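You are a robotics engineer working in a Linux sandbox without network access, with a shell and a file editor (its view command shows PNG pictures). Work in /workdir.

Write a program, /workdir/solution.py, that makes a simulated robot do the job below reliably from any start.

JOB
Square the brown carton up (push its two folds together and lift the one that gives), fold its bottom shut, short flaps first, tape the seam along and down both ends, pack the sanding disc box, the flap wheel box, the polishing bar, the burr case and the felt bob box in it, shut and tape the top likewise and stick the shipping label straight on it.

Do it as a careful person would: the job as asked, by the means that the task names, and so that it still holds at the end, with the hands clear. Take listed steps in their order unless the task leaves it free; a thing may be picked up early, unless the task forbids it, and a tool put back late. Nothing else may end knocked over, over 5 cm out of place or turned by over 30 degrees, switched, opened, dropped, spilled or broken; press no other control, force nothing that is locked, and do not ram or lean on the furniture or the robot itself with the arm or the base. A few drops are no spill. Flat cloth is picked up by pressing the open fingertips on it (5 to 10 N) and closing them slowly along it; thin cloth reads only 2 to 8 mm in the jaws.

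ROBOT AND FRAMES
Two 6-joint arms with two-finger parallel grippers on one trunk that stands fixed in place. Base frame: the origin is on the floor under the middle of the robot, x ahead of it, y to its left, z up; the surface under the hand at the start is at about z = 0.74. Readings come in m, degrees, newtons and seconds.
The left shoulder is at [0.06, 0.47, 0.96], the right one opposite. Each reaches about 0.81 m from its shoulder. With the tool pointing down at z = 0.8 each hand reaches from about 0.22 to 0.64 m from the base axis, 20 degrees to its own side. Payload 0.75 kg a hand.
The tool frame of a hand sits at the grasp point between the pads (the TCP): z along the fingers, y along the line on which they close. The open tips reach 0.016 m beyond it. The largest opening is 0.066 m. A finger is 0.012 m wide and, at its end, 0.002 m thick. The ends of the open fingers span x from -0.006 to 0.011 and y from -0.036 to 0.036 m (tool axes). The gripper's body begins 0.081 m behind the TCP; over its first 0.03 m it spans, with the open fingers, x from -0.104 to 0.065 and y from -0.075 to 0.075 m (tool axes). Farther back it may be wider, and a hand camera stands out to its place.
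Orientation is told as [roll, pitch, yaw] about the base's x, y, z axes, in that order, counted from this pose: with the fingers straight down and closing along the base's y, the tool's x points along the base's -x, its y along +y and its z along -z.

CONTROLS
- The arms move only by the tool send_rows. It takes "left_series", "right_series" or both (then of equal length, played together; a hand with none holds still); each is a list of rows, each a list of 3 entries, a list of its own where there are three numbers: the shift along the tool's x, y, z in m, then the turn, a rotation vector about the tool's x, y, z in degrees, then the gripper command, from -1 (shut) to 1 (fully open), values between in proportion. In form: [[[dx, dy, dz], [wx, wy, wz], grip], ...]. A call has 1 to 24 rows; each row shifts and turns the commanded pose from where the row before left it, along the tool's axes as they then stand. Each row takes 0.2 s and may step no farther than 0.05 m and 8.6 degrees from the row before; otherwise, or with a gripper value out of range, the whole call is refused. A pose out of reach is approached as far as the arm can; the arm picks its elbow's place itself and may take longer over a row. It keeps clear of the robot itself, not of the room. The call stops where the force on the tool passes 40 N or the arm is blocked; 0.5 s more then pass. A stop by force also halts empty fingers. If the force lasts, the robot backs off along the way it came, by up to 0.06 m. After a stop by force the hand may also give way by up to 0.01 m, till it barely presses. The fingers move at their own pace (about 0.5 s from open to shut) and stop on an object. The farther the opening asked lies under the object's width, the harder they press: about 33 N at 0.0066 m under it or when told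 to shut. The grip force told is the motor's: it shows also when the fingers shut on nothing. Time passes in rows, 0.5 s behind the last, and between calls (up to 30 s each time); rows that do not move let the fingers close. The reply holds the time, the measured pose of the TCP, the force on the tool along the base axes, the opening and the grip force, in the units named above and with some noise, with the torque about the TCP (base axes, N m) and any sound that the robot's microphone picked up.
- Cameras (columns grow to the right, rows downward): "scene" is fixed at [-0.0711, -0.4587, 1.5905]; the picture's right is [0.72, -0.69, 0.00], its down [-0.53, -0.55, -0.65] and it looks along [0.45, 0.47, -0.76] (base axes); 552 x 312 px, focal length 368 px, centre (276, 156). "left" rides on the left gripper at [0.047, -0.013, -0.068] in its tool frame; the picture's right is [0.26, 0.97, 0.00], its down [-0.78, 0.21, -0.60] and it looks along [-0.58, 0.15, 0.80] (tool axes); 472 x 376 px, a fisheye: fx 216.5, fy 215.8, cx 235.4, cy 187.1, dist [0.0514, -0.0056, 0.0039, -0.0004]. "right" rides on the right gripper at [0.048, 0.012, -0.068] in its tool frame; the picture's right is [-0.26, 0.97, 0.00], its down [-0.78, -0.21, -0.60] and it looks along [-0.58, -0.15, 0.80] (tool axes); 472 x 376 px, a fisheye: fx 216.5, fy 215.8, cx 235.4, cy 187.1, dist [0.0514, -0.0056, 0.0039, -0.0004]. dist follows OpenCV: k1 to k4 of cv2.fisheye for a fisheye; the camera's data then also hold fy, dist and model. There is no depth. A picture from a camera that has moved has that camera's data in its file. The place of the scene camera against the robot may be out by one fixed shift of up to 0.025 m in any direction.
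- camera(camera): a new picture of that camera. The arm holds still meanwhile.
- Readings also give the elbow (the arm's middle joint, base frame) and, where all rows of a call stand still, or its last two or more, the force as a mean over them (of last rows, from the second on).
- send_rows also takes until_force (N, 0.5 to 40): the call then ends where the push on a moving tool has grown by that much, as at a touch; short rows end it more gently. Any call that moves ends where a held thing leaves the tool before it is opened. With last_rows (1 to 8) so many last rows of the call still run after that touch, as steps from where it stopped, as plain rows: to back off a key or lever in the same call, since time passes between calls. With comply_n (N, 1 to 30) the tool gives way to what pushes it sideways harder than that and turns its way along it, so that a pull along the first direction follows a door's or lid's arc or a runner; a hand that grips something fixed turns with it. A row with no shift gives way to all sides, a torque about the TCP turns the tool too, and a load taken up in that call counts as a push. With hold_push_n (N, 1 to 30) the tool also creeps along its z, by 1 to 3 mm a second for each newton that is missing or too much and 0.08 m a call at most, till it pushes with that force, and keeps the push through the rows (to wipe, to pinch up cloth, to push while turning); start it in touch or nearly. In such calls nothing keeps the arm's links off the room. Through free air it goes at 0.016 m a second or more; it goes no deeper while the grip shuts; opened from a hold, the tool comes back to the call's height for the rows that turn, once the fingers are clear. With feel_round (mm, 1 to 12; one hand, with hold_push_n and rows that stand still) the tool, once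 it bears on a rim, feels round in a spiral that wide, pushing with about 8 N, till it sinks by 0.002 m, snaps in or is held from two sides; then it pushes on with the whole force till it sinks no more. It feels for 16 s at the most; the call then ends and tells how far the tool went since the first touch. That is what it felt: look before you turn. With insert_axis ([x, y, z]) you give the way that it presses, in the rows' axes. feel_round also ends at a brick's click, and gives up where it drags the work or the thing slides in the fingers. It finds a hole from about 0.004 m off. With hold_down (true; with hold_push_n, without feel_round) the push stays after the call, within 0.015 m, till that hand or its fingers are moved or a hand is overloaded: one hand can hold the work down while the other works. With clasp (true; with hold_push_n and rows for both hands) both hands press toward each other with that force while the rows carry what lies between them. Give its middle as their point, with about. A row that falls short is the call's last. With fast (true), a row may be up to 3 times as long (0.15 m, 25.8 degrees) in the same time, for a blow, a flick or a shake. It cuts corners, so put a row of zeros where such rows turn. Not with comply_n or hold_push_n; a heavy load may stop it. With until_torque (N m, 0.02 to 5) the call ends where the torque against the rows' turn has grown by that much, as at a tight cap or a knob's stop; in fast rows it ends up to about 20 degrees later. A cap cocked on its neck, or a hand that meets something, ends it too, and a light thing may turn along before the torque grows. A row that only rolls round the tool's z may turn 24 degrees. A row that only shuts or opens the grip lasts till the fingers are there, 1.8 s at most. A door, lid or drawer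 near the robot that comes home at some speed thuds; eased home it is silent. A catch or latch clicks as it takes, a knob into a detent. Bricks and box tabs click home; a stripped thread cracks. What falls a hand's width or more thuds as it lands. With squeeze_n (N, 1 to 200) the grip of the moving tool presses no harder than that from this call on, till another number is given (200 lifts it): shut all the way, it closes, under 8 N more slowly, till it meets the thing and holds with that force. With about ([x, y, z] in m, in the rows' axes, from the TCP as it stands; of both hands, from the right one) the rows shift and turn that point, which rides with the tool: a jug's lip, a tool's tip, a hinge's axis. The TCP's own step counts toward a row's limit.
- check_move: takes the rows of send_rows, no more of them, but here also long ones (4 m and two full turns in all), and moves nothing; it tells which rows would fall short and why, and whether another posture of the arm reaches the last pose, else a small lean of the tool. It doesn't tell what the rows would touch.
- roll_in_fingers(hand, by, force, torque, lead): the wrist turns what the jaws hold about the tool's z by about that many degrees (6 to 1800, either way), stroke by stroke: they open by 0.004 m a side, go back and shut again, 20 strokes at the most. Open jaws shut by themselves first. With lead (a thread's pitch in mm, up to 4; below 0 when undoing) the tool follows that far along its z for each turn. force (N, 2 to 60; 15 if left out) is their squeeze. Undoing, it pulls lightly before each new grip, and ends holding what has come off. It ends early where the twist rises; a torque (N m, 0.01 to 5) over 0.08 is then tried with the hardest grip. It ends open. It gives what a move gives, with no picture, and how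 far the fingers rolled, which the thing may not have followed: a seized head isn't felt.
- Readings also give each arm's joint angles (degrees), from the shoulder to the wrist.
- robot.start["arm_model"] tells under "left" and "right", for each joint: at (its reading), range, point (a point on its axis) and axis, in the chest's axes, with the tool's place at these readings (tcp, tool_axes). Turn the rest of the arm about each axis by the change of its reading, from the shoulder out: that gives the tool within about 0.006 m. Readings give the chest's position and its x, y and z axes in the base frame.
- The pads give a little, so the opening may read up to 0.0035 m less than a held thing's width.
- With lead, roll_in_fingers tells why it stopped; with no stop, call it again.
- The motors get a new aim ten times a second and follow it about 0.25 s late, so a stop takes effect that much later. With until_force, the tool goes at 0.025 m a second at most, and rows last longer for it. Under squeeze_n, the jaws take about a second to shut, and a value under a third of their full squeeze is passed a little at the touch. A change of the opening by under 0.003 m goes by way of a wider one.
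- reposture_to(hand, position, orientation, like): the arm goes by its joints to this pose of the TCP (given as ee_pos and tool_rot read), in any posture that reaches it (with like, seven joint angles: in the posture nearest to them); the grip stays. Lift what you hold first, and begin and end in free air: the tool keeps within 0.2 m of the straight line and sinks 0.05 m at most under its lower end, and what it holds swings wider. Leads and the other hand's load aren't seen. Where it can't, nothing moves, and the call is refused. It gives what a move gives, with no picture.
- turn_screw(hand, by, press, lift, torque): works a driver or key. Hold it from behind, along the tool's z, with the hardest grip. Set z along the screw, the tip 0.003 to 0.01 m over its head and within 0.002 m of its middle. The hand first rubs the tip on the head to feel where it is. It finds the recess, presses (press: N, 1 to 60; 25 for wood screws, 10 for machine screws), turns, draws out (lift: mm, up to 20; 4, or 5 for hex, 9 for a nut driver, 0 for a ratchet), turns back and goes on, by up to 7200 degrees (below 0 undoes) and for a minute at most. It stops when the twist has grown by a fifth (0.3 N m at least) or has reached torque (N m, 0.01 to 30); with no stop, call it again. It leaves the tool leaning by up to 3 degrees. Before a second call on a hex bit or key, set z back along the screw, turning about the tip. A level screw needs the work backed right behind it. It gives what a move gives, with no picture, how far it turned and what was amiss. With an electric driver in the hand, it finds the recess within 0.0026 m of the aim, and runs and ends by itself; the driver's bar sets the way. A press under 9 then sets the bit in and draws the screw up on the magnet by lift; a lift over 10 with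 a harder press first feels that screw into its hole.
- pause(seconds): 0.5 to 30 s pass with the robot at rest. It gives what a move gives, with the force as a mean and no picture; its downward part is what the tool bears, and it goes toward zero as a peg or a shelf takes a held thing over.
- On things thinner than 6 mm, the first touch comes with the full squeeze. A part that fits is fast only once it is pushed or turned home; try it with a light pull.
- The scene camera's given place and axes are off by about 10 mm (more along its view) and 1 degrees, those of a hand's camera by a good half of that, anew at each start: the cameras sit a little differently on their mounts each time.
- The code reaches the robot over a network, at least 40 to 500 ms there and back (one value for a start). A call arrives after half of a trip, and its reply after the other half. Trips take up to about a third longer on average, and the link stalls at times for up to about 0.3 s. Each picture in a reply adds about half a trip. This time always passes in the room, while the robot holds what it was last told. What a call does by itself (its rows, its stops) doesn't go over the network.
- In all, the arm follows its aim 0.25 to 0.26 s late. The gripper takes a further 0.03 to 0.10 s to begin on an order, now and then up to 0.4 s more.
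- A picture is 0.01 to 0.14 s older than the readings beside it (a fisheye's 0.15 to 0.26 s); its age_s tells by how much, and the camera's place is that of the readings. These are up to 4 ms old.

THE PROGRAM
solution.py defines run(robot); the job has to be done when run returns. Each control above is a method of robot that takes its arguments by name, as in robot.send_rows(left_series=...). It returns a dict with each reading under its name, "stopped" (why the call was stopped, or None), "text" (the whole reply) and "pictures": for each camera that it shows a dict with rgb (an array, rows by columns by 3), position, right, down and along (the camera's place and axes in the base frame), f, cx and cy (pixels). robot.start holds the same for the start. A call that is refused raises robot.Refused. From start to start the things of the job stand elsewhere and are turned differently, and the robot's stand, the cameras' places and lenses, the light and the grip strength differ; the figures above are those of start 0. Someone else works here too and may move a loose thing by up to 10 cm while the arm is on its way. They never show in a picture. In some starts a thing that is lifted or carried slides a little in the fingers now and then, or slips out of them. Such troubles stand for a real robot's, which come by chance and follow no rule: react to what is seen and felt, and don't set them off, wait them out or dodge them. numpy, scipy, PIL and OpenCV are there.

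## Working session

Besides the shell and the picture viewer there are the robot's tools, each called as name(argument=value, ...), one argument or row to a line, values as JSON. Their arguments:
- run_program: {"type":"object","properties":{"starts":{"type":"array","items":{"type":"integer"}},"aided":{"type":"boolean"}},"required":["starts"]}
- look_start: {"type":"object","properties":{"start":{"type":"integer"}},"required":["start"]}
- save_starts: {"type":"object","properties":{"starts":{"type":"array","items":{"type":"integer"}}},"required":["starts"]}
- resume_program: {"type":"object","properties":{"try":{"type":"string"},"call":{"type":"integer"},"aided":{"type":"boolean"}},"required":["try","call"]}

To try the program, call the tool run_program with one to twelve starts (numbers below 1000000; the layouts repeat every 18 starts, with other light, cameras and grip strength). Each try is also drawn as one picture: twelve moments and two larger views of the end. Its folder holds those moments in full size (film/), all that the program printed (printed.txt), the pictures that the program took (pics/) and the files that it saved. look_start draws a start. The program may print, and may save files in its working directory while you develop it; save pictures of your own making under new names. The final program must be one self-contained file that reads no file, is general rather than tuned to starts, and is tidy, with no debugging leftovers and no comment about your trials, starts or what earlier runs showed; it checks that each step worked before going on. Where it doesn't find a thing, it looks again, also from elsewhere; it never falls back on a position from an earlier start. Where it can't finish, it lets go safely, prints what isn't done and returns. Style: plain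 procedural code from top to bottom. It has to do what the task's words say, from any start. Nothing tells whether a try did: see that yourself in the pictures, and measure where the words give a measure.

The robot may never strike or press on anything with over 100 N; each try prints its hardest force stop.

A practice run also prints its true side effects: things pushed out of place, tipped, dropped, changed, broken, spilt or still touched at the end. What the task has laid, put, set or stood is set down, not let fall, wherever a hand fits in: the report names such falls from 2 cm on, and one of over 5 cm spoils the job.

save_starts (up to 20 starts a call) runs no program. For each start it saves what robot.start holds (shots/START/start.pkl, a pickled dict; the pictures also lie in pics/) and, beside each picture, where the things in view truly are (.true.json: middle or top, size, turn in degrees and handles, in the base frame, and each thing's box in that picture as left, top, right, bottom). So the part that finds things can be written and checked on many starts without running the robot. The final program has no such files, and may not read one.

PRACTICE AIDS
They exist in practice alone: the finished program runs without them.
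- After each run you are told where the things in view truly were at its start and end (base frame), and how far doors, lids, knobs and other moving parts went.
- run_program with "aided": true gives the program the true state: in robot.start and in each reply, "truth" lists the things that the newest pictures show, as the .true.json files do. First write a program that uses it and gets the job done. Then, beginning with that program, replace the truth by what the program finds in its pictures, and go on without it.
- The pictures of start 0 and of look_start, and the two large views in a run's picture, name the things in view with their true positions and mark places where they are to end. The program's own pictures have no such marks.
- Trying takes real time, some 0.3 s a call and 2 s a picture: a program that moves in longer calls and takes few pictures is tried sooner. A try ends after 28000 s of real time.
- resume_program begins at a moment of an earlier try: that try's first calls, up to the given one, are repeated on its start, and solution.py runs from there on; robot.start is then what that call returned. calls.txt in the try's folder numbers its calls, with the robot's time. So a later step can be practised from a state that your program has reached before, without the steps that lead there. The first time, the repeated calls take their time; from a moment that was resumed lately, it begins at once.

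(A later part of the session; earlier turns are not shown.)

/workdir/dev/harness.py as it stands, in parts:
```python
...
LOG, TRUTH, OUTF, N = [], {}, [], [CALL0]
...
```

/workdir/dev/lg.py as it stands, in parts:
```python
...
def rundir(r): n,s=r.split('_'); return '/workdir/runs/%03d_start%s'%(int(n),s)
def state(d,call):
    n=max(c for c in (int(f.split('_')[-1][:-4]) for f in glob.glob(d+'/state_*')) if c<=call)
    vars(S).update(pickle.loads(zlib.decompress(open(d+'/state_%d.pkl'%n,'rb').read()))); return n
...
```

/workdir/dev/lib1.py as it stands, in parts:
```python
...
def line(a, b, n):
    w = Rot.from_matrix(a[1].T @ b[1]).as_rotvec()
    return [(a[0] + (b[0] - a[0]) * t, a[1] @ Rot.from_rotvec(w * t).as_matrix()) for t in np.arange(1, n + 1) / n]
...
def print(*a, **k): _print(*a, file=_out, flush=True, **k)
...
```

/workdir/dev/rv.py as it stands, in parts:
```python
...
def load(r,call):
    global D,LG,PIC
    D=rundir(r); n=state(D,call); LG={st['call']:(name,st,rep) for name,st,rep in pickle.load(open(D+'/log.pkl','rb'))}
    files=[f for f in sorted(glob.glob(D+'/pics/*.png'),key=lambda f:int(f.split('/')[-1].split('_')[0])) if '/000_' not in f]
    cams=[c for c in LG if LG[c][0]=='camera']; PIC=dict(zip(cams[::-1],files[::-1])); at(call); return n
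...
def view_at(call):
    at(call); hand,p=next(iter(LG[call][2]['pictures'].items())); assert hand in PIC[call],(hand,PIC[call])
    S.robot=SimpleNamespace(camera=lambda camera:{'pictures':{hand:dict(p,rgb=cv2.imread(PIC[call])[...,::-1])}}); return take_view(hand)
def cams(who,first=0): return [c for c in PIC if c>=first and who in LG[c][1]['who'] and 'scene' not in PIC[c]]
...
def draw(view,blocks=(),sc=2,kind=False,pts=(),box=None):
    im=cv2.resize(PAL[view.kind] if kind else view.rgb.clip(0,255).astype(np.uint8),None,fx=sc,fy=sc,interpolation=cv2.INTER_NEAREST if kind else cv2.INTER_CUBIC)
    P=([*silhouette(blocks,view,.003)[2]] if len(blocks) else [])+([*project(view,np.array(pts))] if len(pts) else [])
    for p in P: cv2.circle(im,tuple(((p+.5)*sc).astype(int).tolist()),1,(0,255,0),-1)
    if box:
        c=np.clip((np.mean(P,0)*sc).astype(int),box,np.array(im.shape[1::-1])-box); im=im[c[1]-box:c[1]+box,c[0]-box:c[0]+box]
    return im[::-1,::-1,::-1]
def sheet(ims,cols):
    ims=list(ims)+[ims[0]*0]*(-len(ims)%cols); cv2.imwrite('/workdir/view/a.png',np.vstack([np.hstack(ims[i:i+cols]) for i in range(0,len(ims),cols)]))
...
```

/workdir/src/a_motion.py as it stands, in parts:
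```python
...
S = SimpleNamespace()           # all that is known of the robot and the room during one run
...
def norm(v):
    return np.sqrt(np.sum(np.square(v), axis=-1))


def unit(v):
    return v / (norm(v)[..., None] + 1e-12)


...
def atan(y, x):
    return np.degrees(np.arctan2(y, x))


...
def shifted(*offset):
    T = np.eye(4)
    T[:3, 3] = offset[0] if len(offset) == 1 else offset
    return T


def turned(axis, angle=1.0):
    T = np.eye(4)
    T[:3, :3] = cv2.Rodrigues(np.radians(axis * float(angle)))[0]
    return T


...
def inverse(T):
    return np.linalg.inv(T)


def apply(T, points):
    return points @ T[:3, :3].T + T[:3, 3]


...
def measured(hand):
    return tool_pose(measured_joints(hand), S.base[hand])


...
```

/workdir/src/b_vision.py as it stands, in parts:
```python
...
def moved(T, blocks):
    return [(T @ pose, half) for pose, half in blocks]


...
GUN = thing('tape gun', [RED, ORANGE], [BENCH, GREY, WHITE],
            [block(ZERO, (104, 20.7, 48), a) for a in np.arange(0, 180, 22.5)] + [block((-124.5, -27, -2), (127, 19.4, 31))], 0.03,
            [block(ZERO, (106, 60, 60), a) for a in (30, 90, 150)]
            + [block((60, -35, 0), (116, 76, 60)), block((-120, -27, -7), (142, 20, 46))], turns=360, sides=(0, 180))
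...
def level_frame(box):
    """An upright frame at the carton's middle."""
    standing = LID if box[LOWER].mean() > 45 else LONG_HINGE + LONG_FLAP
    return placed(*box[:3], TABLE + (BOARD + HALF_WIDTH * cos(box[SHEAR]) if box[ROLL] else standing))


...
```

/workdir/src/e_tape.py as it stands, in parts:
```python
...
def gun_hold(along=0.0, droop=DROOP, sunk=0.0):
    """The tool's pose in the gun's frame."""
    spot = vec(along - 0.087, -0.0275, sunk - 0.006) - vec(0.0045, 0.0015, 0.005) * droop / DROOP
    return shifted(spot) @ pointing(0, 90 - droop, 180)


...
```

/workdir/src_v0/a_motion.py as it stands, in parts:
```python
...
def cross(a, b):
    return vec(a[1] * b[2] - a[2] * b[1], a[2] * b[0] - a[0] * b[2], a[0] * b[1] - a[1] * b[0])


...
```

```bash
cd /workdir && cat dev/harness.py && cat dev/top1.py && cat dev/end2.py && cat dev/rv.py
```

```text
# ================= dev harness
import pickle, base64, zlib, time, traceback
np.set_printoptions(precision=3, suppress=True, linewidth=220)
LOG, TRUTH, OUTF, N = [], {}, [], [CALL0]
def say(*a):
    if not OUTF: OUTF.append(open('out.txt', 'w'))
    OUTF[0].write('%d t%d ' % (N[0], S.last.get('t', 0)) + ' '.join(map(str, a)) + '\n'); OUTF[0].flush()
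class Tap:
    def __init__(s, robot): s.r = robot; s.start = robot.start; s.Refused = robot.Refused
    def __getattr__(s, name):
        def call(**k):
            r = getattr(s.r, name)(**k); N[0] += 1
            d = {a: b for a, b in r.items() if a not in ('pictures', 'text')}
            d['pictures'] = {c: {a: b for a, b in p.items() if a != 'rgb'} for c, p in r.get('pictures', {}).items()}
            TRUTH.update({t['name']: dict(t, call=N[0]) for t in r.get('truth', [])})
            who = [f.name for f in traceback.extract_stack()]
            LOG.append((name, dict({a: dict(getattr(S, a)) for a in ('q', 'aim', 'way', 'bias', 'push', 'opening')}, call=N[0], who=who[who.index('run'):]), d))
            if r.get('stopped') or 'out of reach' in r.get('text', ''): say('STOP', r.get('stopped'), r['text'][:160].replace('\n', ' '))
            if r.get('heard'): say('heard', r['heard'])
            return r
        return call
def true_box():
    T = {n[13:]: t for n, t in TRUTH.items() if n.startswith('brown carton')}
    if '' not in T or 'back wall' not in T: return ''
    old = lambda t: '?' * (t['call'] < N[0] - 2)
    c = (np.array(T['']['centre']) + T['back wall']['centre']) / 2
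    ax = max((t for n, t in T.items() if n.endswith('flap') and n[0] in 'fb'), key=lambda t: t['call'])['axis']
    w = max((T[n] for n in T if n.endswith('wall')), key=lambda t: t['call'])
    s = '(%.1f %.1f %.0f)%s yaw %.1f tilt %s wall %s%s' % (*(c * 1000), old(T['']) or old(T['back wall']), wrap(atan(ax[1], ax[0]) + 70, 180) - 70, T[''].get('tilt'), 180 - w['now'] if 'back' in w['name'] else w['now'], old(w))
    for end in ('bottom', 'top'):
        s += ' ' + end[0] + '[' + ' '.join('%d%s' % (T[n]['now'], old(T[n])) if n in T else '-' for n in ['%s %s flap' % (k, end) for k in ('right', 'left', 'back', 'front')]) + ']'
    return s
def show_box(b): return '(%.1f %.1f) yaw %.1f wall %.0f up%s low%s roll %d' % (b[0] * 1000, b[1] * 1000, b[2], 90 - b[3], b[UPPER].round().astype(int), b[LOWER].round().astype(int), b[ROLL])
def save_state():
    d = {k: v for k, v in vars(S).items() if k not in ('robot', 'views')}; d['last'] = {k: v for k, v in S.last.items() if k != 'pictures'}
    open('state_%d.pkl' % N[0], 'wb').write(zlib.compress(pickle.dumps(d)))
def caller(): return [f.name for f in traceback.extract_stack() if f.name not in ('work', 'carry_out', 'insist', 'caller', 'wrapped', '<lambda>', 'after_perform', 'perform')][-1]
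def after(name, hook):
    f = globals()[name]
    def wrapped(*a, **k):
        t = time.process_time(); r = f(*a, **k); S.cpu = time.process_time() - t; hook(r, *a); return r
    globals()[name] = wrapped
def snap(*cams):
    for c in cams or ['scene']: S.robot.camera(camera=c)
def hands_text(hands): return ' '.join('%s err%s F%s w%.1f' % (h[0], ((measured(h) - meant(h))[:3, 3] * 1000).round().astype(int), np.round(S.last[h + '_ft_force']).astype(int), S.last[h + '_grip_width'] * 1000) for h in hands)
def gun_text():
    g = TRUTH.get('red tape gun')
    if not g or g['call'] < N[0] or not S.load['right'].weight > 2: return ''
    M = shifted(getattr(S, 'common', ZERO)) @ measured('right'); G = M @ inverse(gun_hold()); d = unit(np.subtract(g['centre'], g['handles'][0]))
    z = unit(G[:3, 2] - d * (G[:3, 2] @ d)); x = turned(z, -10.2)[:3, :3] @ d; y = np.cross(z, x); roller = g['centre'] + .1405 * x - .0505 * y
    B = inverse(shifted(getattr(S, 'common', ZERO)) @ level_frame(S.box)); xb, zb, xg = B[:3, :3] @ x, B[:3, :3] @ z, G[:3, :3].T @ x
    A = shifted(getattr(S, 'common', ZERO)) @ tool_pose(S.aim['right'] + S.errors['right'][:6], S.base['right']) @ inverse(gun_hold())
    mm = lambda p: (p * 1000).round().astype(int)
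    return 'roller%s meas%s aim%s lead %.0f tilt %d droop%+.1f pry%+.1f c%s M%s' % (mm(apply(B, roller)), mm(apply(B @ G, ROLLER)), mm(apply(B @ A, ROLLER)), atan(xb[0], -xb[2]), 90 - g.get('tilt', 0),
        atan(-xg[2], xg[0]), atan(xg[1], xg[0]), mm(apply(inverse(G), np.array(g['centre'])) - [-.0355, -.0105, 0]), (G[:3, :3].T @ S.last['right_ft_torque']).round(1))
def after_perform(r, script, *a):
    say('  ', caller(), hands_text(sorted({h for b in script for h in b.acts})), '|', true_box() if len(script) > 1 else '', gun_text())
    if len(script) > 2 and S.step in SNAP: snap()
def after_note(r, it, pose):
    t = TRUTH.get(it.name)
    if t:
        P = placed(*t['centre'][:2], t['yaw'] + 90 * (it is LABEL), t['centre'][2]) @ shifted(vec(.0355, .0105, 0) * (it is GUN))
    say('   place', it.name, pose[:3, 3], round(yaw_of(pose)), *(['err', ((pose - P)[:3, 3] * 1000).round(1), round(wrap(yaw_of(pose) - yaw_of(P), 90), 1), 'tilt', t.get('tilt')] if t else []))
after('perform', after_perform); after('note_place', after_note)
def note_common():
    T = [TRUTH.get(n) for n in ('brown carton', 'brown carton back wall')]
    if all(t and t['call'] > N[0] - 3 for t in T) and abs(S.box[SHEAR]) < 20: S.common = np.r_[((np.array(T[0]['centre']) + T[1]['centre']) / 2)[:2] - S.box[:2], 0]
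after('see_carton', lambda r, *a: (note_common(), say(' SEEN', show_box(S.box), 'cpu %.0f' % S.cpu), TRUTH and say(' TRUE', true_box()), save_state()))
after('calibrate', lambda r: say(' errors', *[S.errors[h][:6].round(1) for h in HANDS], 'bias', *[S.bias[h].round(2) for h in HANDS], '\n SEEN', show_box(S.box), '\n TRUE', true_box()))
after('see_gun_hold', lambda r: say('   hold', ((r - gun_hold())[:3, 3] * 1000).round(), round(atan(r[0, 2], -r[2, 2]) - DROOP, 1), 'est', (1000 * apply(inverse(level_frame(S.box)) @ measured('right') @ inverse(r), ROLLER)).round(), gun_text()))
after('is_top_up', lambda r: say(' TOPUP', r))
after('label_near', lambda r, *a: say('   label', (r[:2, 3] * 1000).round(), round(yaw_of(r), 1), TRUTH.get('shipping label')))
after('is_taped', lambda r: say(' TAPED', r))
after('agreement', lambda r, it, *a: it is CARTON and S.step and say('   agreement %.2f %.2f' % r))
_trouble_init = Trouble.__init__
def _noted(self, *a): _trouble_init(self, *a); say('TROUBLE', *a, [f.name for f in traceback.extract_stack() if f.name != 'wrapped'][-6:-1])
Trouble.__init__ = _noted
def run(robot):
    if RESUME:
        vars(S).update(pickle.loads(zlib.decompress(base64.b64decode(RESUME)))); S.robot = Tap(robot)
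    else:
        S.step = 0; S.last = robot.start; begin(Tap(robot)); S.packed = []
    result = 'ok'
    try:
        if 'experiment' in globals(): experiment()
        else:
            for S.step in range(S.step if FIRST is None else FIRST, min(LAST + 1, len(STEPS))):
                save_state(); say('STEP', S.step, STEPS[S.step][0]); STEPS[S.step][1]()
            S.step += 1; save_state()
            if LAST >= len(STEPS): finish()
    except Trouble as e: result = 'FAILED in %d: %s' % (S.step, e)
    except Exception: result = 'CRASH in %d' % S.step; say(traceback.format_exc()[-1200:])
    say('END', result, 'cpu', round(time.process_time())); print(result)
    pickle.dump(LOG, open('log.pkl', 'wb'))
import sys; B_=sys.argv[1:]; sys.argv=sys.argv[:1]; __name__='x'
exec(open('/workdir/dev/lg.py').read())
import collections; TOP=collections.defaultdict(list); END=[]
for d in sorted(f for n in B_ for f in glob.glob('/workdir/runs/%03d_start*'%int(n))):
    states={int(f.split('_')[-1][:-4]) for f in glob.glob(d+'/state_*')}; TRUTH.clear(); state(d,min(states)); prev=None; tag=d[-11:].replace('_start','_').lstrip('/0')
    for name,st,r in pickle.load(open(d+'/log.pkl','rb')):
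        N[0]=st['call']; TRUTH.update({t['name']:dict(t,call=N[0]) for t in r.get('truth',[])})
        if N[0] in states: state(d,N[0])
        g=TRUTH.get('red tape gun')
        if 'lay_tape' in st['who'] and 'insist' not in st['who'] and 'perform' in st['who'] and not {'move_carton','back_off'}&set(st['who']) and g and g['call']==N[0]:
            S.last=r; Bm=inverse(shifted(S.common)@level_frame(S.box)); dd=Bm[:3,:3]@unit(np.subtract(g['centre'],g['handles'][0])); p=Bm[:3,:3]@st['push']['right']
            x=apply(Bm@measured('right')@inverse(gun_hold()),ROLLER)[0]; rip='rip' in str(r.get('heard'))
            if prev is not None and .1>prev>-.05 and x>-.1 and prev-x>.03: TOP[90-g['tilt']].append(' %d'%r['right_ft_force'][2]+('' if rip else 'NO(%s:%d)'%(tag,N[0])))
            prev=x
            if END and END[-1][0]==(tag,N[0]-1): END[-1][-1]|=rip
            if p[0]>6:
                fl=[t for n,t in TRUTH.items() if t['call']==N[0] and n.endswith('flap') and n[13] in 'lr']
                ax=Bm[:3,:3]@fl[0]['axis'] if fl else EY; yw=wrap(atan(ax[1],ax[0])-90,180)
                zs=[vec(cos(a)*sin(g['tilt']),sin(a)*sin(g['tilt']),cos(g['tilt'])) for a in np.arange(-130,-50,.1)]; z=min(zs,key=lambda z:abs(z@dd))
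                G=measured('right')@inverse(gun_hold()); END.append([(tag,N[0]),round(np.degrees(z[0])-yw,1),round((G[:3,:3].T@r['right_ft_torque'])[2],2),round(r['right_grasp_force']),rip])
for k in sorted(TOP): print('top tilt',k,''.join(TOP[k]))
if len(B_)==1: print(' | '.join('%s %.1f M%.2f g%d %s'%(e[0][0],e[1],-e[2],e[3],'RIP' if e[4] else 'no') for e in sorted(END,key=lambda e:e[1])))
import sys; B_=sys.argv[1:]; sys.argv=sys.argv[:1]; __name__='x'
exec(open('/workdir/dev/lg.py').read())
for r_ in B_:
    d=rundir(r_); states={int(f.split('_')[-1][:-4]) for f in glob.glob(d+'/state_*')}; TRUTH.clear(); print('==',r_); state(d,min(states))
    for name,st,r in pickle.load(open(d+'/log.pkl','rb')):
        N[0]=st['call']; TRUTH.update({t['name']:dict(t,call=N[0]) for t in r.get('truth',[])})
        if N[0] in states: state(d,N[0])
        g=TRUTH.get('red tape gun')
        if 'lay_tape' in st['who'] and 'insist' not in st['who'] and 'perform' in st['who'] and 'move_carton' not in st['who'] and g and g['call']==N[0]:
            S.last=r; Bm=inverse(shifted(S.common)@level_frame(S.box)); M=Bm@shifted(S.common)@measured('right'); G=M@inverse(gun_hold())
            dd=Bm[:3,:3]@unit(np.subtract(g['centre'],g['handles'][0])); c=apply(Bm,np.array(g['centre']))
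            if dd[0]<.7: continue
            zz=cos(g['tilt']); zs=[vec(cos(a)*sin(g['tilt']),sin(a)*sin(g['tilt']),zz) for a in np.arange(-130,-50,.1)]; z=min(zs,key=lambda z:abs(z@dd))
            x=turned(z,-10.2)[:3,:3]@dd; y=np.cross(z,x); ro=c+.1405*x-.0505*y; R=np.eye(4); R[:3,:3]=np.c_[x,y,z]; R[:3,3]=ro-R[:3,:3]@ROLLER
            print(N[0],'roller',(ro*1000).round().astype(int),'lead %.0f walltilt %.1f skew %.1f'%(atan(x[0],-x[2]),np.degrees(z[0]),np.degrees(z[2])),'tcp y %.0f'%(M[1,3]*1000),'rot',rotation_of(inverse(G)@R).round().astype(int),'w %.1f g %.0f'%(r['right_grip_width']*1000,r['right_grasp_force']),r.get('heard') or '')
# replay helpers: load('48_13', call) -> state + log;  view_at(call) -> view as take_view gives it; draw(view, blocks)
import sys; _A=sys.argv[1:]; sys.argv=['x']; __name__='m'
exec(open('/workdir/dev/lg.py').read())
def load(r,call):
    global D,LG,PIC
    D=rundir(r); n=state(D,call); LG={st['call']:(name,st,rep) for name,st,rep in pickle.load(open(D+'/log.pkl','rb'))}
    files=[f for f in sorted(glob.glob(D+'/pics/*.png'),key=lambda f:int(f.split('/')[-1].split('_')[0])) if '/000_' not in f]
    cams=[c for c in LG if LG[c][0]=='camera']; PIC=dict(zip(cams[::-1],files[::-1])); at(call); return n
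def at(call):
    for c in LG:
        if c<=call:
            _,st,r=LG[c]; N[0]=c; TRUTH.update({t['name']:dict(t,call=c) for t in r.get('truth',[])})
            if 'left_joint angles' in r: S.last=r
            S.q,S.aim=st['q'],st['aim']
def view_at(call):
    at(call); hand,p=next(iter(LG[call][2]['pictures'].items())); assert hand in PIC[call],(hand,PIC[call])
    S.robot=SimpleNamespace(camera=lambda camera:{'pictures':{hand:dict(p,rgb=cv2.imread(PIC[call])[...,::-1])}}); return take_view(hand)
def cams(who,first=0): return [c for c in PIC if c>=first and who in LG[c][1]['who'] and 'scene' not in PIC[c]]
PAL=np.array([[0,0,0],[100,120,150],[128,128,128],[255,255,255],[180,140,90],[255,128,0],[255,255,0],[255,0,0],[0,200,0],[0,0,255],[60,0,60]],np.uint8)
def draw(view,blocks=(),sc=2,kind=False,pts=(),box=None):
    im=cv2.resize(PAL[view.kind] if kind else view.rgb.clip(0,255).astype(np.uint8),None,fx=sc,fy=sc,interpolation=cv2.INTER_NEAREST if kind else cv2.INTER_CUBIC)
    P=([*silhouette(blocks,view,.003)[2]] if len(blocks) else [])+([*project(view,np.array(pts))] if len(pts) else [])
    for p in P: cv2.circle(im,tuple(((p+.5)*sc).astype(int).tolist()),1,(0,255,0),-1)
    if box:
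        c=np.clip((np.mean(P,0)*sc).astype(int),box,np.array(im.shape[1::-1])-box); im=im[c[1]-box:c[1]+box,c[0]-box:c[0]+box]
    return im[::-1,::-1,::-1]
def sheet(ims,cols):
    ims=list(ims)+[ims[0]*0]*(-len(ims)%cols); cv2.imwrite('/workdir/view/a.png',np.vstack([np.hstack(ims[i:i+cols]) for i in range(0,len(ims),cols)]))
for a in _A: exec(open(a).read() if a.endswith('.py') else a)
```

```bash
cd /workdir && grep -h " hold " runs/054_start{2,3,5,8,9,12,13,15,16,17}/out.txt | sed -e 's/meas\[[^]]*\] aim\[[^]]*\]//' -e 's/  */ /g' | cut -c1-150; cat > /tmp/h1.py <<'E'
ims=[]
for r in ('54_2','54_9','54_13'):
    load(r,300)
    cs=cams('see_gun_hold')
    for c in cs[:2]:
        load(r,c); v=view_at(c)
        G=measured('right')@inverse(gun_hold())
        ims.append(draw(v,moved(G,GUN.shape),sc=2,box=230))
sheet(ims,3)
E
python dev/rv.py /tmp/h1.py
```

```text
179 t576 hold [-11. -0. 6.] 2.7 est [159. 18. 33.] roller[158 14 41] lead -1 tilt -4 droop+2.9 pry+0.6 c[ 3 -3 -5] M[ 0. 0.1 -0. ]
188 t612 hold [-14. -0. 6.] 1.6 est [-131. 3. 58.] roller[-136 0 62] lead 50 tilt -2 droop+1.5 pry+0.4 c[ 7 -1 -6] M[-0. 0.1 -0.4]
244 t753 hold [-9. -0. 8.] 0.7 est [155. 13. 33.] roller[155 9 42] lead -1 tilt -4 droop+1.7 pry+0.8 c[ 0 -3 -3] M[-0.1 -0.1 -0.1]
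253 t788 hold [-13. 0. 7.] -1.1 est [-131. 1. 58.] roller[-135 -1 63] lead 50 tilt -3 droop-0.2 pry+0.9 c[ 6 -1 -2] M[-0. 0.1 -0.5]
345 t1026 hold [-15. -0. 7.] 1.7 est [158. 15. 26.] roller[155 12 34] lead -1 tilt -4 droop+2.4 pry+0.3 c[ 7 -4 -6] M[-0. -0.1 -0.1]
175 t552 hold [-7. 0. 3.] -0.3 est [154. 4. 35.] roller[151 2 42] lead -2 tilt -2 droop+0.1 pry-0.5 c[ 1 -2 1] M[0. 0.1 0. ]
184 t587 hold [-12. 0. 2.] -2.0 est [-128. -1. 56.] roller[-136 -2 61] lead 50 tilt -1 droop-1.6 pry+0.3 c[ 2 -2 2] M[-0. 0.1 -0.5]
173 t520 hold [-1. 0. 0.] -0.0 est [160. 0. 37.] roller[157 -1 42] lead -1 tilt -2 droop+0.6 pry+0.3 c[-4 -3 3] M[0. 0.1 0.1]
220 t637 hold [-4. 0. 3.] -0.3 est [159. 3. 38.] roller[156 1 45] lead -1 tilt -3 droop+0.9 pry+0.3 c[-3 -5 2] M[0.1 0.2 0.1]
267 t754 hold [-3. 0. 2.] -0.7 est [160. 1. 36.] roller[157 0 43] lead -1 tilt -2 droop+0.5 pry+0.0 c[-4 -4 2] M[0.1 0.1 0. ]
193 t611 hold [-8. 0. 7.] -0.7 est [151. 10. 36.] roller[154 11 39] lead -2 tilt -3 droop+1.1 pry+0.2 c[ 4 2 -3] M[0. 0.1 0. ]
202 t648 hold [-10. 0. 4.] -1.7 est [-130. 0. 57.] roller[-134 1 64] lead 50 tilt -3 droop-0.1 pry+0.3 c[3 2 0] M[-0.1 0.1 -0.4]
487 t1563 hold [-1. -0. -1.] 0.0 est [151. 3. 40.] roller[153 1 40] lead -2 tilt 0 droop-0.5 pry+0.2 c[1 1 2] M[ 0. 0.2 -0. ]
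563 t1775 hold [-6. 0. 4.] -0.4 est [159. 6. 39.] roller[157 4 43] lead -2 tilt -2 droop-0.1 pry-0.8 c[ 4 0 -1] M[0. 0.1 0. ]
572 t1812 hold [-14. 0. 3.] -1.9 est [-124. -1. 55.] roller[-133 -3 62] lead 50 tilt -1 droop-1.2 pry-0.7 c[3 1 3] M[-0. 0.1 -0.4]
181 t549 hold [-6. -0. 3.] 1.0 est [156. 7. 37.] roller[155 7 42] lead -1 tilt -3 droop+0.9 pry+0.1 c[ 1 -1 -4] M[-0. -0.1 -0. ]
190 t582 hold [-9. -0. 3.] 1.1 est [-128. 7. 54.] roller[-137 1 57] lead 49 tilt -1 droop+0.7 pry-0.6 c[ 1 -2 -1] M[-0. 0.1 -0.4]
231 t677 hold [-3. -0. 3.] 0.5 est [156. 5. 36.] roller[157 6 41] lead -1 tilt -2 droop+1.2 pry+0.6 c[-3 -1 -3] M[-0.1 -0.1 -0.1]
240 t711 hold [-7. 0. -1.] -0.8 est [-127. -3. 54.] roller[-132 -5 58] lead 50 tilt 0 droop-1.1 pry+0.1 c[-1 0 3] M[-0. 0.1 -0.4]
281 t806 hold [-4. -0. -0.] 1.3 est [160. 6. 34.] roller[160 4 39] lead -2 tilt -2 droop+0.7 pry-0.0 c[-1 0 -1] M[0.1 0.1 0.1]
290 t840 hold [-5. -0. -2.] 1.6 est [-132. 6. 57.] roller[-136 -2 61] lead 50 tilt 0 droop-0.6 pry+0.0 c[0 1 3] M[-0. 0.1 -0.4]
176 t554 hold [-7. -0. 3.] 0.2 est [157. 9. 35.] roller[156 9 42] lead -1 tilt -3 droop+1.0 pry+0.3 c[ 0 -2 -2] M[0. 0.1 0. ]
185 t588 hold [-14. 0. 1.] -1.5 est [-125. -1. 50.] roller[-131 -3 53] lead 51 tilt -1 droop-1.9 pry+0.8 c[ 6 -3 2] M[-0. 0.1 -0.4]
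221 t681 hold [-6. 0. 1.] -0.3 est [160. 4. 36.] roller[158 5 43] lead -1 tilt -2 droop+0.3 pry+0.7 c[-1 -4 -1] M[-0. -0.1 -0.1]
230 t716 hold [-10. 0. 0.] -1.4 est [-129. 3. 56.] roller[-137 1 59] lead 51 tilt -2 droop-1.6 pry+0.9 c[ 1 -5 3] M[ 0. 0.1 -0.4]
452 t1448 hold [-6. -0. 6.] 1.3 est [161. 10. 35.] roller[162 10 43] lead -1 tilt -4 droop+2.7 pry+0.4 c[-1 -1 -5] M[0.1 0.1 0. ]
461 t1484 hold [-10. -0. 5.] 1.1 est [-129. 6. 59.] roller[-135 4 63] lead 51 tilt -3 droop+2.2 pry+1.0 c[ 2 -3 -3] M[-0.1 0.1 -0.4]
170 t569 hold [-4. -0. -2.] 0.8 est [157. 2. 40.] roller[162 -5 40] lead -0 tilt 0 droop-0.8 pry+1.1 c[2 2 5] M[-0.1 -0.1 -0.1]
179 t605 hold [-8. 0. -3.] -1.3 est [-128. -1. 57.] roller[-137 -8 59] lead 49 tilt 4 droop-4.0 pry-1.2 c[ 1 -1 6] M[ 0. 0.1 -0.4]
219 t712 hold [-2. -0. -4.] 1.2 est [157. 4. 39.] roller[163 -6 38] lead -0 tilt 0 droop-1.1 pry+1.4 c[2 3 6] M[-0. 0. -0.1]
264 t844 hold [-5. -0. -2.] 1.9 est [155. 9. 38.] roller[159 -4 40] lead -1 tilt 0 droop-1.0 pry+0.7 c[2 1 5] M[-0. -0. -0.]
273 t880 hold [-10. -0. -5.] 3.9 est [-127. 10. 55.] roller[-141 -7 57] lead 47 tilt 5 droop-1.6 pry-2.5 c[ 0 -2 4] M[-0. 0.2 -0.5]
173 t552 hold [-10. 0. 6.] -2.2 est [157. -0. 32.] roller[155 4 40] lead -2 tilt -2 droop+0.6 pry-0.1 c[ 1 -2 -1] M[-0. -0.1 -0.1]
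182 t587 hold [-11. 0. 5.] -2.4 est [-133. 5. 57.] roller[-138 8 65] lead 50 tilt -4 droop+0.1 pry+0.1 c[1 2 0] M[ 0. 0.1 -0.4]
431 t1439 hold [-15. -0. 10.] 1.9 est [158. 22. 28.] roller[157 19 36] lead -2 tilt -5 droop+3.1 pry-0.2 c[ 7 -1 -7] M[-0.1 -0.1 -0.1]
484 t1582 hold [-13. 0. 7.] -2.4 est [156. 5. 30.] roller[155 7 40] lead -2 tilt -3 droop+0.7 pry-0.2 c[ 4 -1 1] M[-0.1 -0.1 -0.1]
493 t1617 hold [-14. 0. 6.] -2.5 est [-130. 5. 58.] roller[-138 7 66] lead 50 tilt -3 droop+0.5 pry-0.0 c[3 1 1] M[-0. 0. -0.4]
550 t1784 hold [-13. 0. 7.] -2.4 est [156. 2. 29.] roller[155 4 38] lead -2 tilt -2 droop+0.8 pry+0.0 c[ 4 -2 1] M[-0.1 -0.1 -0.1]
559 t1818 hold [-15. 0. 6.] -2.6 est [-131. 2. 56.] roller[-139 3 64] lead 50 tilt -3 droop-0.1 pry+0.1 c[3 1 2] M[ 0. 0. -0.4]
204 t607 hold [-10. 0. 4.] -0.0 est [158. 5. 30.] roller[161 4 35] lead -1 tilt -3 droop+1.0 pry+0.1 c[ 5 2 -1] M[-0. -0. -0.]
213 t642 hold [-11. 0. 3.] -0.5 est [-129. 1. 57.] roller[-130 2 63] lead 51 tilt -2 droop-0.1 pry+0.5 c[ 6 3 -3] M[-0. 0.1 -0.4]
177 t593 hold [-10. 0. 6.] -0.5 est [156. 9. 31.] roller[151 6 40] lead -2 tilt -3 droop+0.9 pry-0.5 c[ 1 -4 0] M[-0.1 -0.1 -0.1]
186 t629 hold [-9. 0. 4.] -1.8 est [-132. -2. 58.] roller[-137 0 63] lead 50 tilt -3 droop-0.1 pry-0.1 c[1 0 0] M[ 0. 0.2 -0.5]
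435 t1461 hold [-9. -0. 3.] 0.2 est [157. 10. 37.] roller[156 3 44] lead -1 tilt -3 droop+0.3 pry-0.0 c[ 2 -2 3] M[-0.1 -0.1 -0.1]
444 t1497 hold [-14. 0. 6.] -3.0 est [-130. -3. 54.] roller[-137 -3 60] lead 50 tilt -2 droop-0.7 pry+0.3 c[4 0 3] M[-0. 0.1 -0.5]
```

View /workdir/view/a.png

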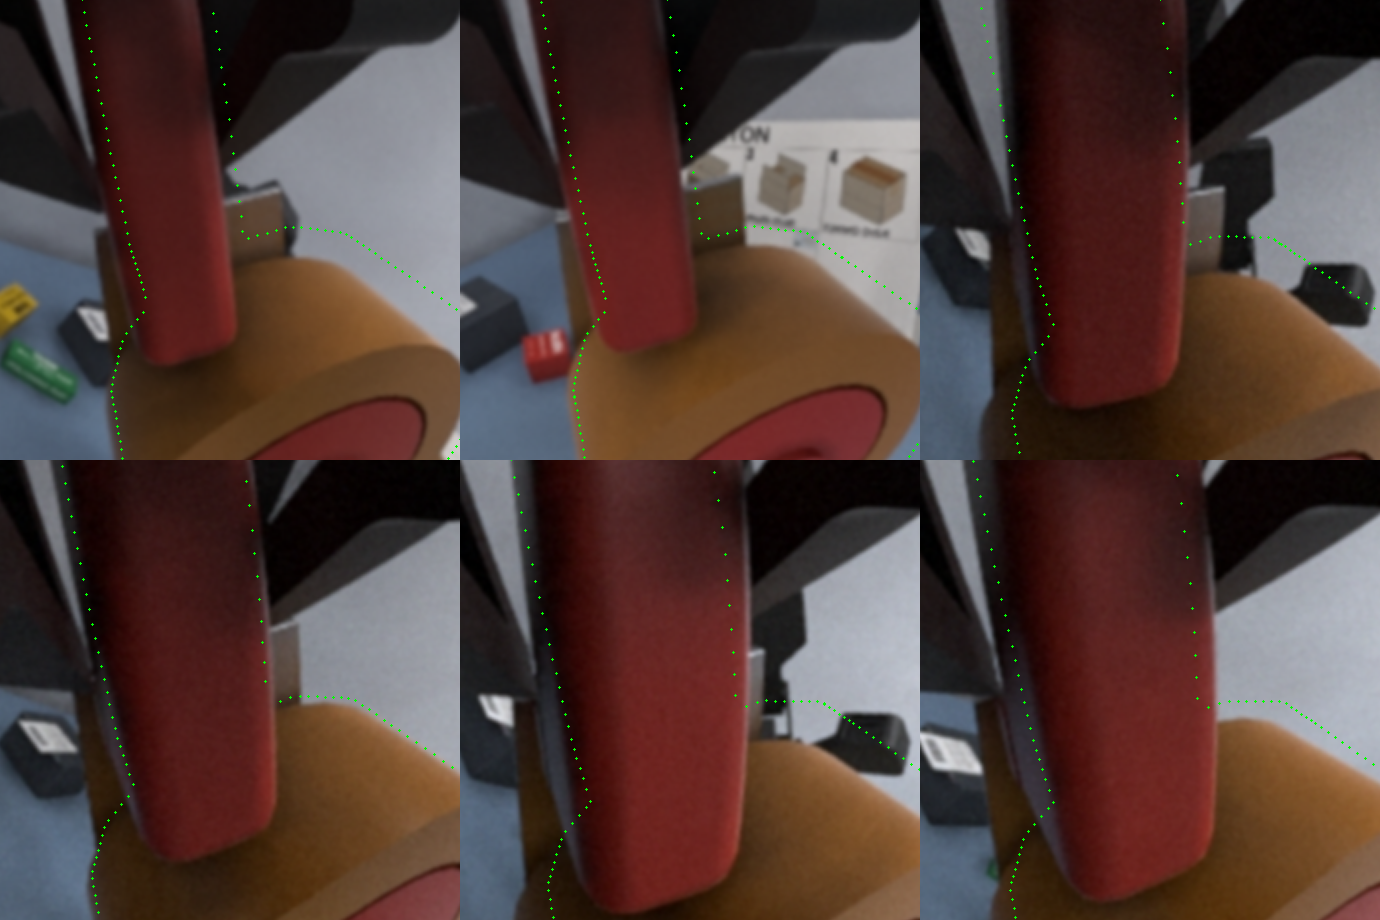

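```bash
cd /workdir && cat > dev/top2.py <<'E'
import sys; B_=sys.argv[1:]; sys.argv=sys.argv[:1]; __name__='x'
exec(open('/workdir/dev/lg.py').read())
for d in sorted(f for n in B_ for f in ([rundir(n)] if '_' in n else glob.glob('/workdir/runs/%03d_start*'%int(n)))):
    states={int(f.split('_')[-1][:-4]) for f in glob.glob(d+'/state_*')}; TRUTH.clear(); state(d,min(states)); line=''; tag=d[-11:].replace('_start','_').lstrip('/0'); prev=-9
    for name,st,r in pickle.load(open(d+'/log.pkl','rb')):
        N[0]=st['call']; TRUTH.update({t['name']:dict(t,call=N[0]) for t in r.get('truth',[])})
        if N[0] in states: state(d,N[0])
        g=TRUTH.get('red tape gun')
        if 'lay_tape' in st['who'] and 'insist' not in st['who'] and 'perform' in st['who'] and not {'move_carton','back_off'}&set(st['who']) and g and g['call']==N[0]:
            S.last=r; Bm=inverse(shifted(S.common)@level_frame(S.box)); p=Bm[:3,:3]@st['push']['right']
            if N[0]>prev+6: line+='\n%s:%d g%d'%(tag,N[0],r['right_grasp_force'])
            prev=N[0]
            if norm(p)<3: line+='R'*('rip' in str(r.get('heard'))); continue
            dd=Bm[:3,:3]@unit(np.subtract(g['centre'],g['handles'][0])); c=apply(Bm,np.array(g['centre']))
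            G=Bm@shifted(S.common)@measured('right')@inverse(gun_hold())
            z=unit(G[:3,2]-dd*(G[:3,2]@dd)); x=turned(z,-10.2)[:3,:3]@dd; y=np.cross(z,x); ro=(c+.1405*x-.0505*y)*1000; xg=G[:3,:3].T@x
            line+=' |%d,%d,%d t%d p%+.0f M%.1f%s'%(*ro,90-g['tilt'],atan(xg[1],xg[0]),((measured('right')@inverse(gun_hold()))[:3,:3].T@r['right_ft_torque'])[2],'R'*('rip' in str(r.get('heard'))))
    print(line[1:])
E
python dev/top2.py 54
```

```text
54_12:178 g29RRRRR |-127,-3,26 t-1 p-3 M-0.9RR
54_12:223 g28RRRRR |-125,1,33 t-2 p-2 M-0.8R
54_12:454 g28RRRRR |-125,1,33 t-2 p-2 M-0.9RRR
54_13:172 g22RR |-127,-9,24 t2 p-6 M-0.8
54_13:221 g22R
54_13:266 g22R |-126,-19,32 t5 p-5 M-0.7
54_15:175 g32RRRRR |-126,2,33 t-2 p-3 M-0.9RR
54_15:433 g32RRRRR
54_15:486 g32RRRRR |-124,0,36 t-2 p-2 M-0.9RRR
54_15:552 g32RRRRR |-125,0,37 t-1 p-2 M-0.9RRR
54_16:206 g32RRRRR |-126,-3,28 t-2 p-4 M-1.0RR
54_17:179 g29RRRRR |-125,0,32 t-3 p-3 M-0.9RR
54_17:437 g27RRRRR |-126,-5,30 t-2 p-4 M-0.9RR
54_2:181 g23RRRRR |-126,0,27 t-1 p-4 M-0.8
54_2:246 g24RRRRR |-124,6,32 t-2 p-3 M-0.8
54_2:347 g23RRRRR
54_3:177 g32RRRRR |-126,-4,32 t-1 p-3 M-0.7
54_5:175 g21RRRRR
54_5:222 g21RRRRR
54_5:269 g22RRRRR
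54_8:195 g32RRRRR |-127,0,32 t-2 p-4 M-0.9RR
54_8:489 g32RRRR
54_8:565 g32RRRRR |-123,-4,37 t0 p-2 M-0.8RR
54_9:183 g21RRRRR |-126,-5,24 t-1 p-6 M-0.8
54_9:233 g21RRRRR |-125,-10,25 t-1 p-6 M-0.7
54_9:283 g20RRRRR |-124,-6,28 t0 p-5 M-0.7
```

```bash
cd /workdir && sed -i "s/            if norm(p)<3: .*$//" dev/top2.py && sed -i "s/            line+=' |%d,%d,%d t%d/            if ro[2]>72 or abs(ro[0])>131: line+='R'*('rip' in str(r.get('heard'))); continue\n            line+=' |%d,%d,%d t%d/" dev/top2.py && python dev/top2.py 54_13 54_9 54_2 54_12 54_16
```

```text
54_12:178 g29 |125,2,37 t-1 p+7 M0.9R |78,-3,62 t-1 p+0 M-0.1R |43,-1,62 t-1 p+1 M0.0R |-22,-6,62 t-1 p-0 M0.0R |-115,-4,59 t0 p+1 M-0.3R |-127,-3,26 t-1 p-3 M-0.9RR
54_12:223 g28 |125,3,41 t0 p+7 M1.1R |76,-2,62 t-1 p+1 M-0.2R |39,-3,62 t0 p+0 M-0.1R |-24,-3,62 t0 p+0 M-0.1R |-119,0,64 t-1 p+0 M-0.3R |-125,1,33 t-2 p-2 M-0.8R
54_12:454 g28 |123,3,50 t-2 p+6 M0.7R |78,-5,60 t-1 p+1 M-0.1R |45,-3,60 t-1 p+1 M-0.1R |-20,-1,60 t-1 p+1 M-0.1R |-114,1,69 t-3 p+2 M-0.4R |-125,1,33 t-2 p-2 M-0.9RR |-126,-10,-38 t2 p+2 M-0.1R
54_13:172 g22 |126,-5,39 t2 p+6 M0.9R |91,-7,62 t2 p+3 M-0.1R |58,-6,62 t3 p+4 M0.0 |-3,-8,62 t3 p+4 M0.1 |-114,-7,69 t5 p+0 M-0.3 |-127,-9,24 t2 p-6 M-0.8
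54_13:221 g22 |129,-8,36 t3 p+6 M0.9R |92,-12,62 t3 p+3 M-0.1 |55,-16,62 t6 p+3 M-0.0 |-31,-70,63 t24 p-2 M-0.1
54_13:266 g22 |126,-9,39 t3 p+6 M0.9R |88,-14,62 t4 p+3 M-0.1 |51,-22,63 t7 p+2 M-0.1 |-33,-67,63 t22 p-2 M-0.2 |-122,-8,66 t4 p-2 M-0.3 |-126,-19,32 t5 p-5 M-0.7
54_16:206 g32 |125,0,42 t-1 p+5 M1.0R |82,-2,62 t-1 p+1 M-0.1R |49,-4,62 t-1 p+1 M-0.1R |-13,-4,62 t-1 p+1 M0.0R |-113,-1,68 t-2 p+1 M-0.3R |-129,1,62 t-2 p+0 M-0.4 |-126,-3,28 t-2 p-4 M-1.0RR
54_2:181 g23 |125,0,45 t0 p+7 M0.9R |79,-8,62 t0 p+1 M-0.2R |43,-9,62 t0 p+1 M-0.1R |-24,-7,62 t0 p+0 M-0.1R |-116,-1,69 t-2 p+1 M-0.3R |-126,0,27 t-1 p-4 M-0.8
54_2:246 g24 |128,1,45 t-2 p+7 M0.8R |79,-6,62 t-1 p+1 M-0.1R |42,-7,62 t-1 p+1 M-0.1R |-23,-4,62 t-1 p+1 M-0.1RR |-124,6,32 t-2 p-3 M-0.8
54_2:347 g23 |127,2,44 t-1 p+7 M1.0R |73,-2,63 t-2 p+0 M-0.1R |40,-4,63 t-2 p+1 M-0.1R |-24,-2,62 t-2 p-0 M-0.0R |-117,-4,67 t-1 p+1 M-0.4R
54_9:183 g21 |124,1,42 t0 p+7 M0.7R |76,-5,62 t-1 p+0 M-0.2R |41,-3,62 t0 p-0 M-0.2R |-23,-6,62 t0 p+0 M-0.1R |-117,-5,66 t-1 p+0 M-0.3R |-126,-5,24 t-1 p-6 M-0.8
54_9:233 g21 |128,-1,37 t1 p+8 M0.7R |77,-8,62 t0 p-0 M-0.2R |40,-9,62 t1 p-0 M-0.1R |-20,-9,62 t1 p+0 M-0.0R |-117,-9,63 t1 p-0 M-0.3R |-125,-10,25 t-1 p-6 M-0.7
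54_9:283 g20 |127,0,40 t2 p+8 M0.8R |78,-5,61 t1 p+1 M-0.1R |42,-6,62 t1 p+0 M-0.2R |-20,-6,62 t1 p+0 M0.0R |-116,-2,66 t0 p+0 M-0.3R |-124,-6,28 t0 p-5 M-0.7
```

```bash
cd /workdir && grep -h heard runs/054_start12/out.txt | head -8 | cut -c1-150; awk '$1>=205 && $1<=275' runs/054_start3/out.txt | grep -v -e agreement -e heard | cut -c1-210 | head -50; sed -n '/^def find/,/^def [a-z_]*(/p' src/c_survey.py | head -5; grep -n "^def " src/c_survey.py src/d_carton.py src/f_pack.py src/g_label.py | sed 's/src\///; s/\.py//; s/def //' | tr '\n' ' '
```

```text
179 t558 heard rip, rip
180 t564 heard rip
181 t569 heard rip
182 t575 heard rip, rip
183 t580 heard rip, rip
186 t588 heard rip
187 t593 heard rip
188 t596 heard snap
210 t658  TAPED False
212 t662    place tape gun [ 0.518 -0.235  0.77 ] 14
215 t671    place tape gun [ 0.516 -0.235  0.77 ] 14
217 t675    take_gun r err[1 0 1] F[1 0 1] w49.9 |  
218 t677    take_gun r err[-1 -1 -1] F[0 0 3] w49.9 |  
220 t683    take_gun r err[-1  1 -1] F[ 0  1 -7] w21.8 | (357.5 -32.0 864) yaw -31.2 tilt 90 wall 90.0 b[90? 90 90 90] t[0 0? 0? 1] 
221 t683 STOP stopped in row 10 (right hand): the held thing left the tool; the commanded pose is now the measured one t: 686.3 left_ee_pos: [0.2596, 0.1111, 1.0038] left_tool_rot: [6.0, -29.9, -97.7] left_ft_f
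221 t686 TROUBLE an arm was stopped on its way ['insist', 'ready_gun', 'take_gun', 'perform', 'play']
228 t699    place tape gun [ 0.518 -0.272  0.77 ] 23
230 t703    place tape gun [ 0.518 -0.271  0.77 ] 23
233 t712    place tape gun [ 0.517 -0.272  0.77 ] 24
234 t715 TROUBLE the right arm cannot go straight to where it is needed ['insist', 'ready_gun', 'take_gun', 'carry_out', 'perform']
241 t732    place tape gun [ 0.518 -0.271  0.77 ] 24
244 t741    place tape gun [ 0.517 -0.272  0.77 ] 24
245 t741 STOP None t: 742.8 left_ee_pos: [0.2597, 0.1121, 1.0054] left_tool_rot: [6.2, -30.1, -97.8] left_ft_force: [0.6, -0.1, -0.3] left_ft_torque: [-0.01, 0.01, -0.04] left_gri
245 t742 TROUBLE an arm was stopped on its way ['take_gun', 'carry_out', 'go_to_start', 'travel', 'play']
251 t754    place tape gun [ 0.518 -0.271  0.77 ] 24
254 t763    place tape gun [ 0.519 -0.272  0.77 ] 23
255 t763 STOP None t: 764.9 left_ee_pos: [0.2604, 0.1119, 1.0072] left_tool_rot: [6.3, -30.2, -97.8] left_ft_force: [-0.2, 0.5, 0.3] left_ft_torque: [-0.03, 0.02, -0.01] left_grip
255 t764 TROUBLE an arm was stopped on its way ['take_gun', 'carry_out', 'go_to_start', 'travel', 'play']
266 t785  SEEN (357.2 -32.8) yaw -31.1 wall 90 up[90 86 87 88] low[1 1 1 2] roll 0 cpu 6
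266 t785  TRUE (357.5 -32.0 864) yaw -31.2 tilt 90 wall 90.0 b[90 90 90 90] t[0? 0 0 1]
272 t802  TAPED False
def find(it, hand):
    """Takes a close look at a thing where it was last seen, and searches for it if it is gone."""
    for turn in (0, 25, -25, 0, 25):
        place = S.pose[it.name][:3, 3]
        target = apply(S.pose[it.name], -0.04 * EX) if it is GUN else place
c_survey:8:spot_flat_carton(views): c_survey:17:varied_postures(hand, target, count): c_survey:36:outline_in(view, flat): c_survey:48:fit_arm_errors(views, flat): c_survey:68:calibrate(): c_survey:86:viewpoint(target, azimuth, elevation, distance): c_survey:91:look(target, hands, elevation, distance, turn=0): c_survey:105:patches(it, view): c_survey:114:refine(it, pose, views): c_survey:124:locate(it, views): c_survey:143:note_place(it, pose): c_survey:147:search_for(it): c_survey:158:review(views): c_survey:170:find(it, hand): c_survey:185:hover_over(it, hand, plan): c_survey:197:map_bench(views): c_survey:217:mask_fingers(hand, views): c_survey:225:survey(): c_survey:243:believe(*boxes): c_survey:248:work(script, outcome, later=()): c_survey:256:fit_carton(guess, views, proofs): c_survey:273:see_carton(): c_survey:291:back_off(): c_survey:309:insist(action, *arguments, tries=3): c_survey:319:work_until(done, action, *arguments, tries=3): d_carton:5:carton_points(box): d_carton:11:crowding(points, blocks, least=0.004): d_carton:15:squaring(opened, style, floor=0.0): d_carton:55:dragging(start, goal, style): d_carton:68:open_carton(): d_carton:117:tipped(box): d_carton:123:carton_way(box, goal): d_carton:131:clasping(way, lift, force, opening, style): d_carton:150:job(*scripts, **loads): d_carton:156:move_carton(goal, jobs): d_carton:180:tip_carton(*jobs): d_carton:185:shift_carton(*jobs): d_carton:195:on_flap(wall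, angle, radius, off=0.003): d_carton:201:short_folding(): d_carton:213:spreading(): d_carton:224:long_folding(lean, skew, near_done=False, far_done=False): d_carton:258:long_foldings(*done): d_carton:262:folding_job(ways): d_carton:266:bend(ways, seconds, flaps, angle): d_carton:276:fold_short_flaps(): d_carton:280:spread_long_flaps(): d_carton:284:fold_long_flaps(): f_pack:5:grasp_of(it, crosswise, pitch, along): f_pack:13:picking(it, hand, grasp, turn, roll): f_pack:23:placing(slot, hand, grasp, turn, roll, tilt): f_pack:34:hand_for(it): f_pack:38:slot_of(it, mirror): f_pack:42:packing_plan(it, slot): f_pack:59:in_carton(it, hand, slot): f_pack:77:pack_item(it, slot): f_pack:107:reaching_in(): f_pack:112:pack(): g_label:9:pinch(style, x, z, opening=0.0): g_label:15:peeling(style): g_label:22:sticking(style, slip=np.eye(4)): g_label:40:label_near(T, views, sag): g_label:54:stick_label(): g_label:75:square_up(): g_label:80:is_top_up(): g_label:91:turn_over(): g_label:111:finish(): g_label:115:run(robot): 
```

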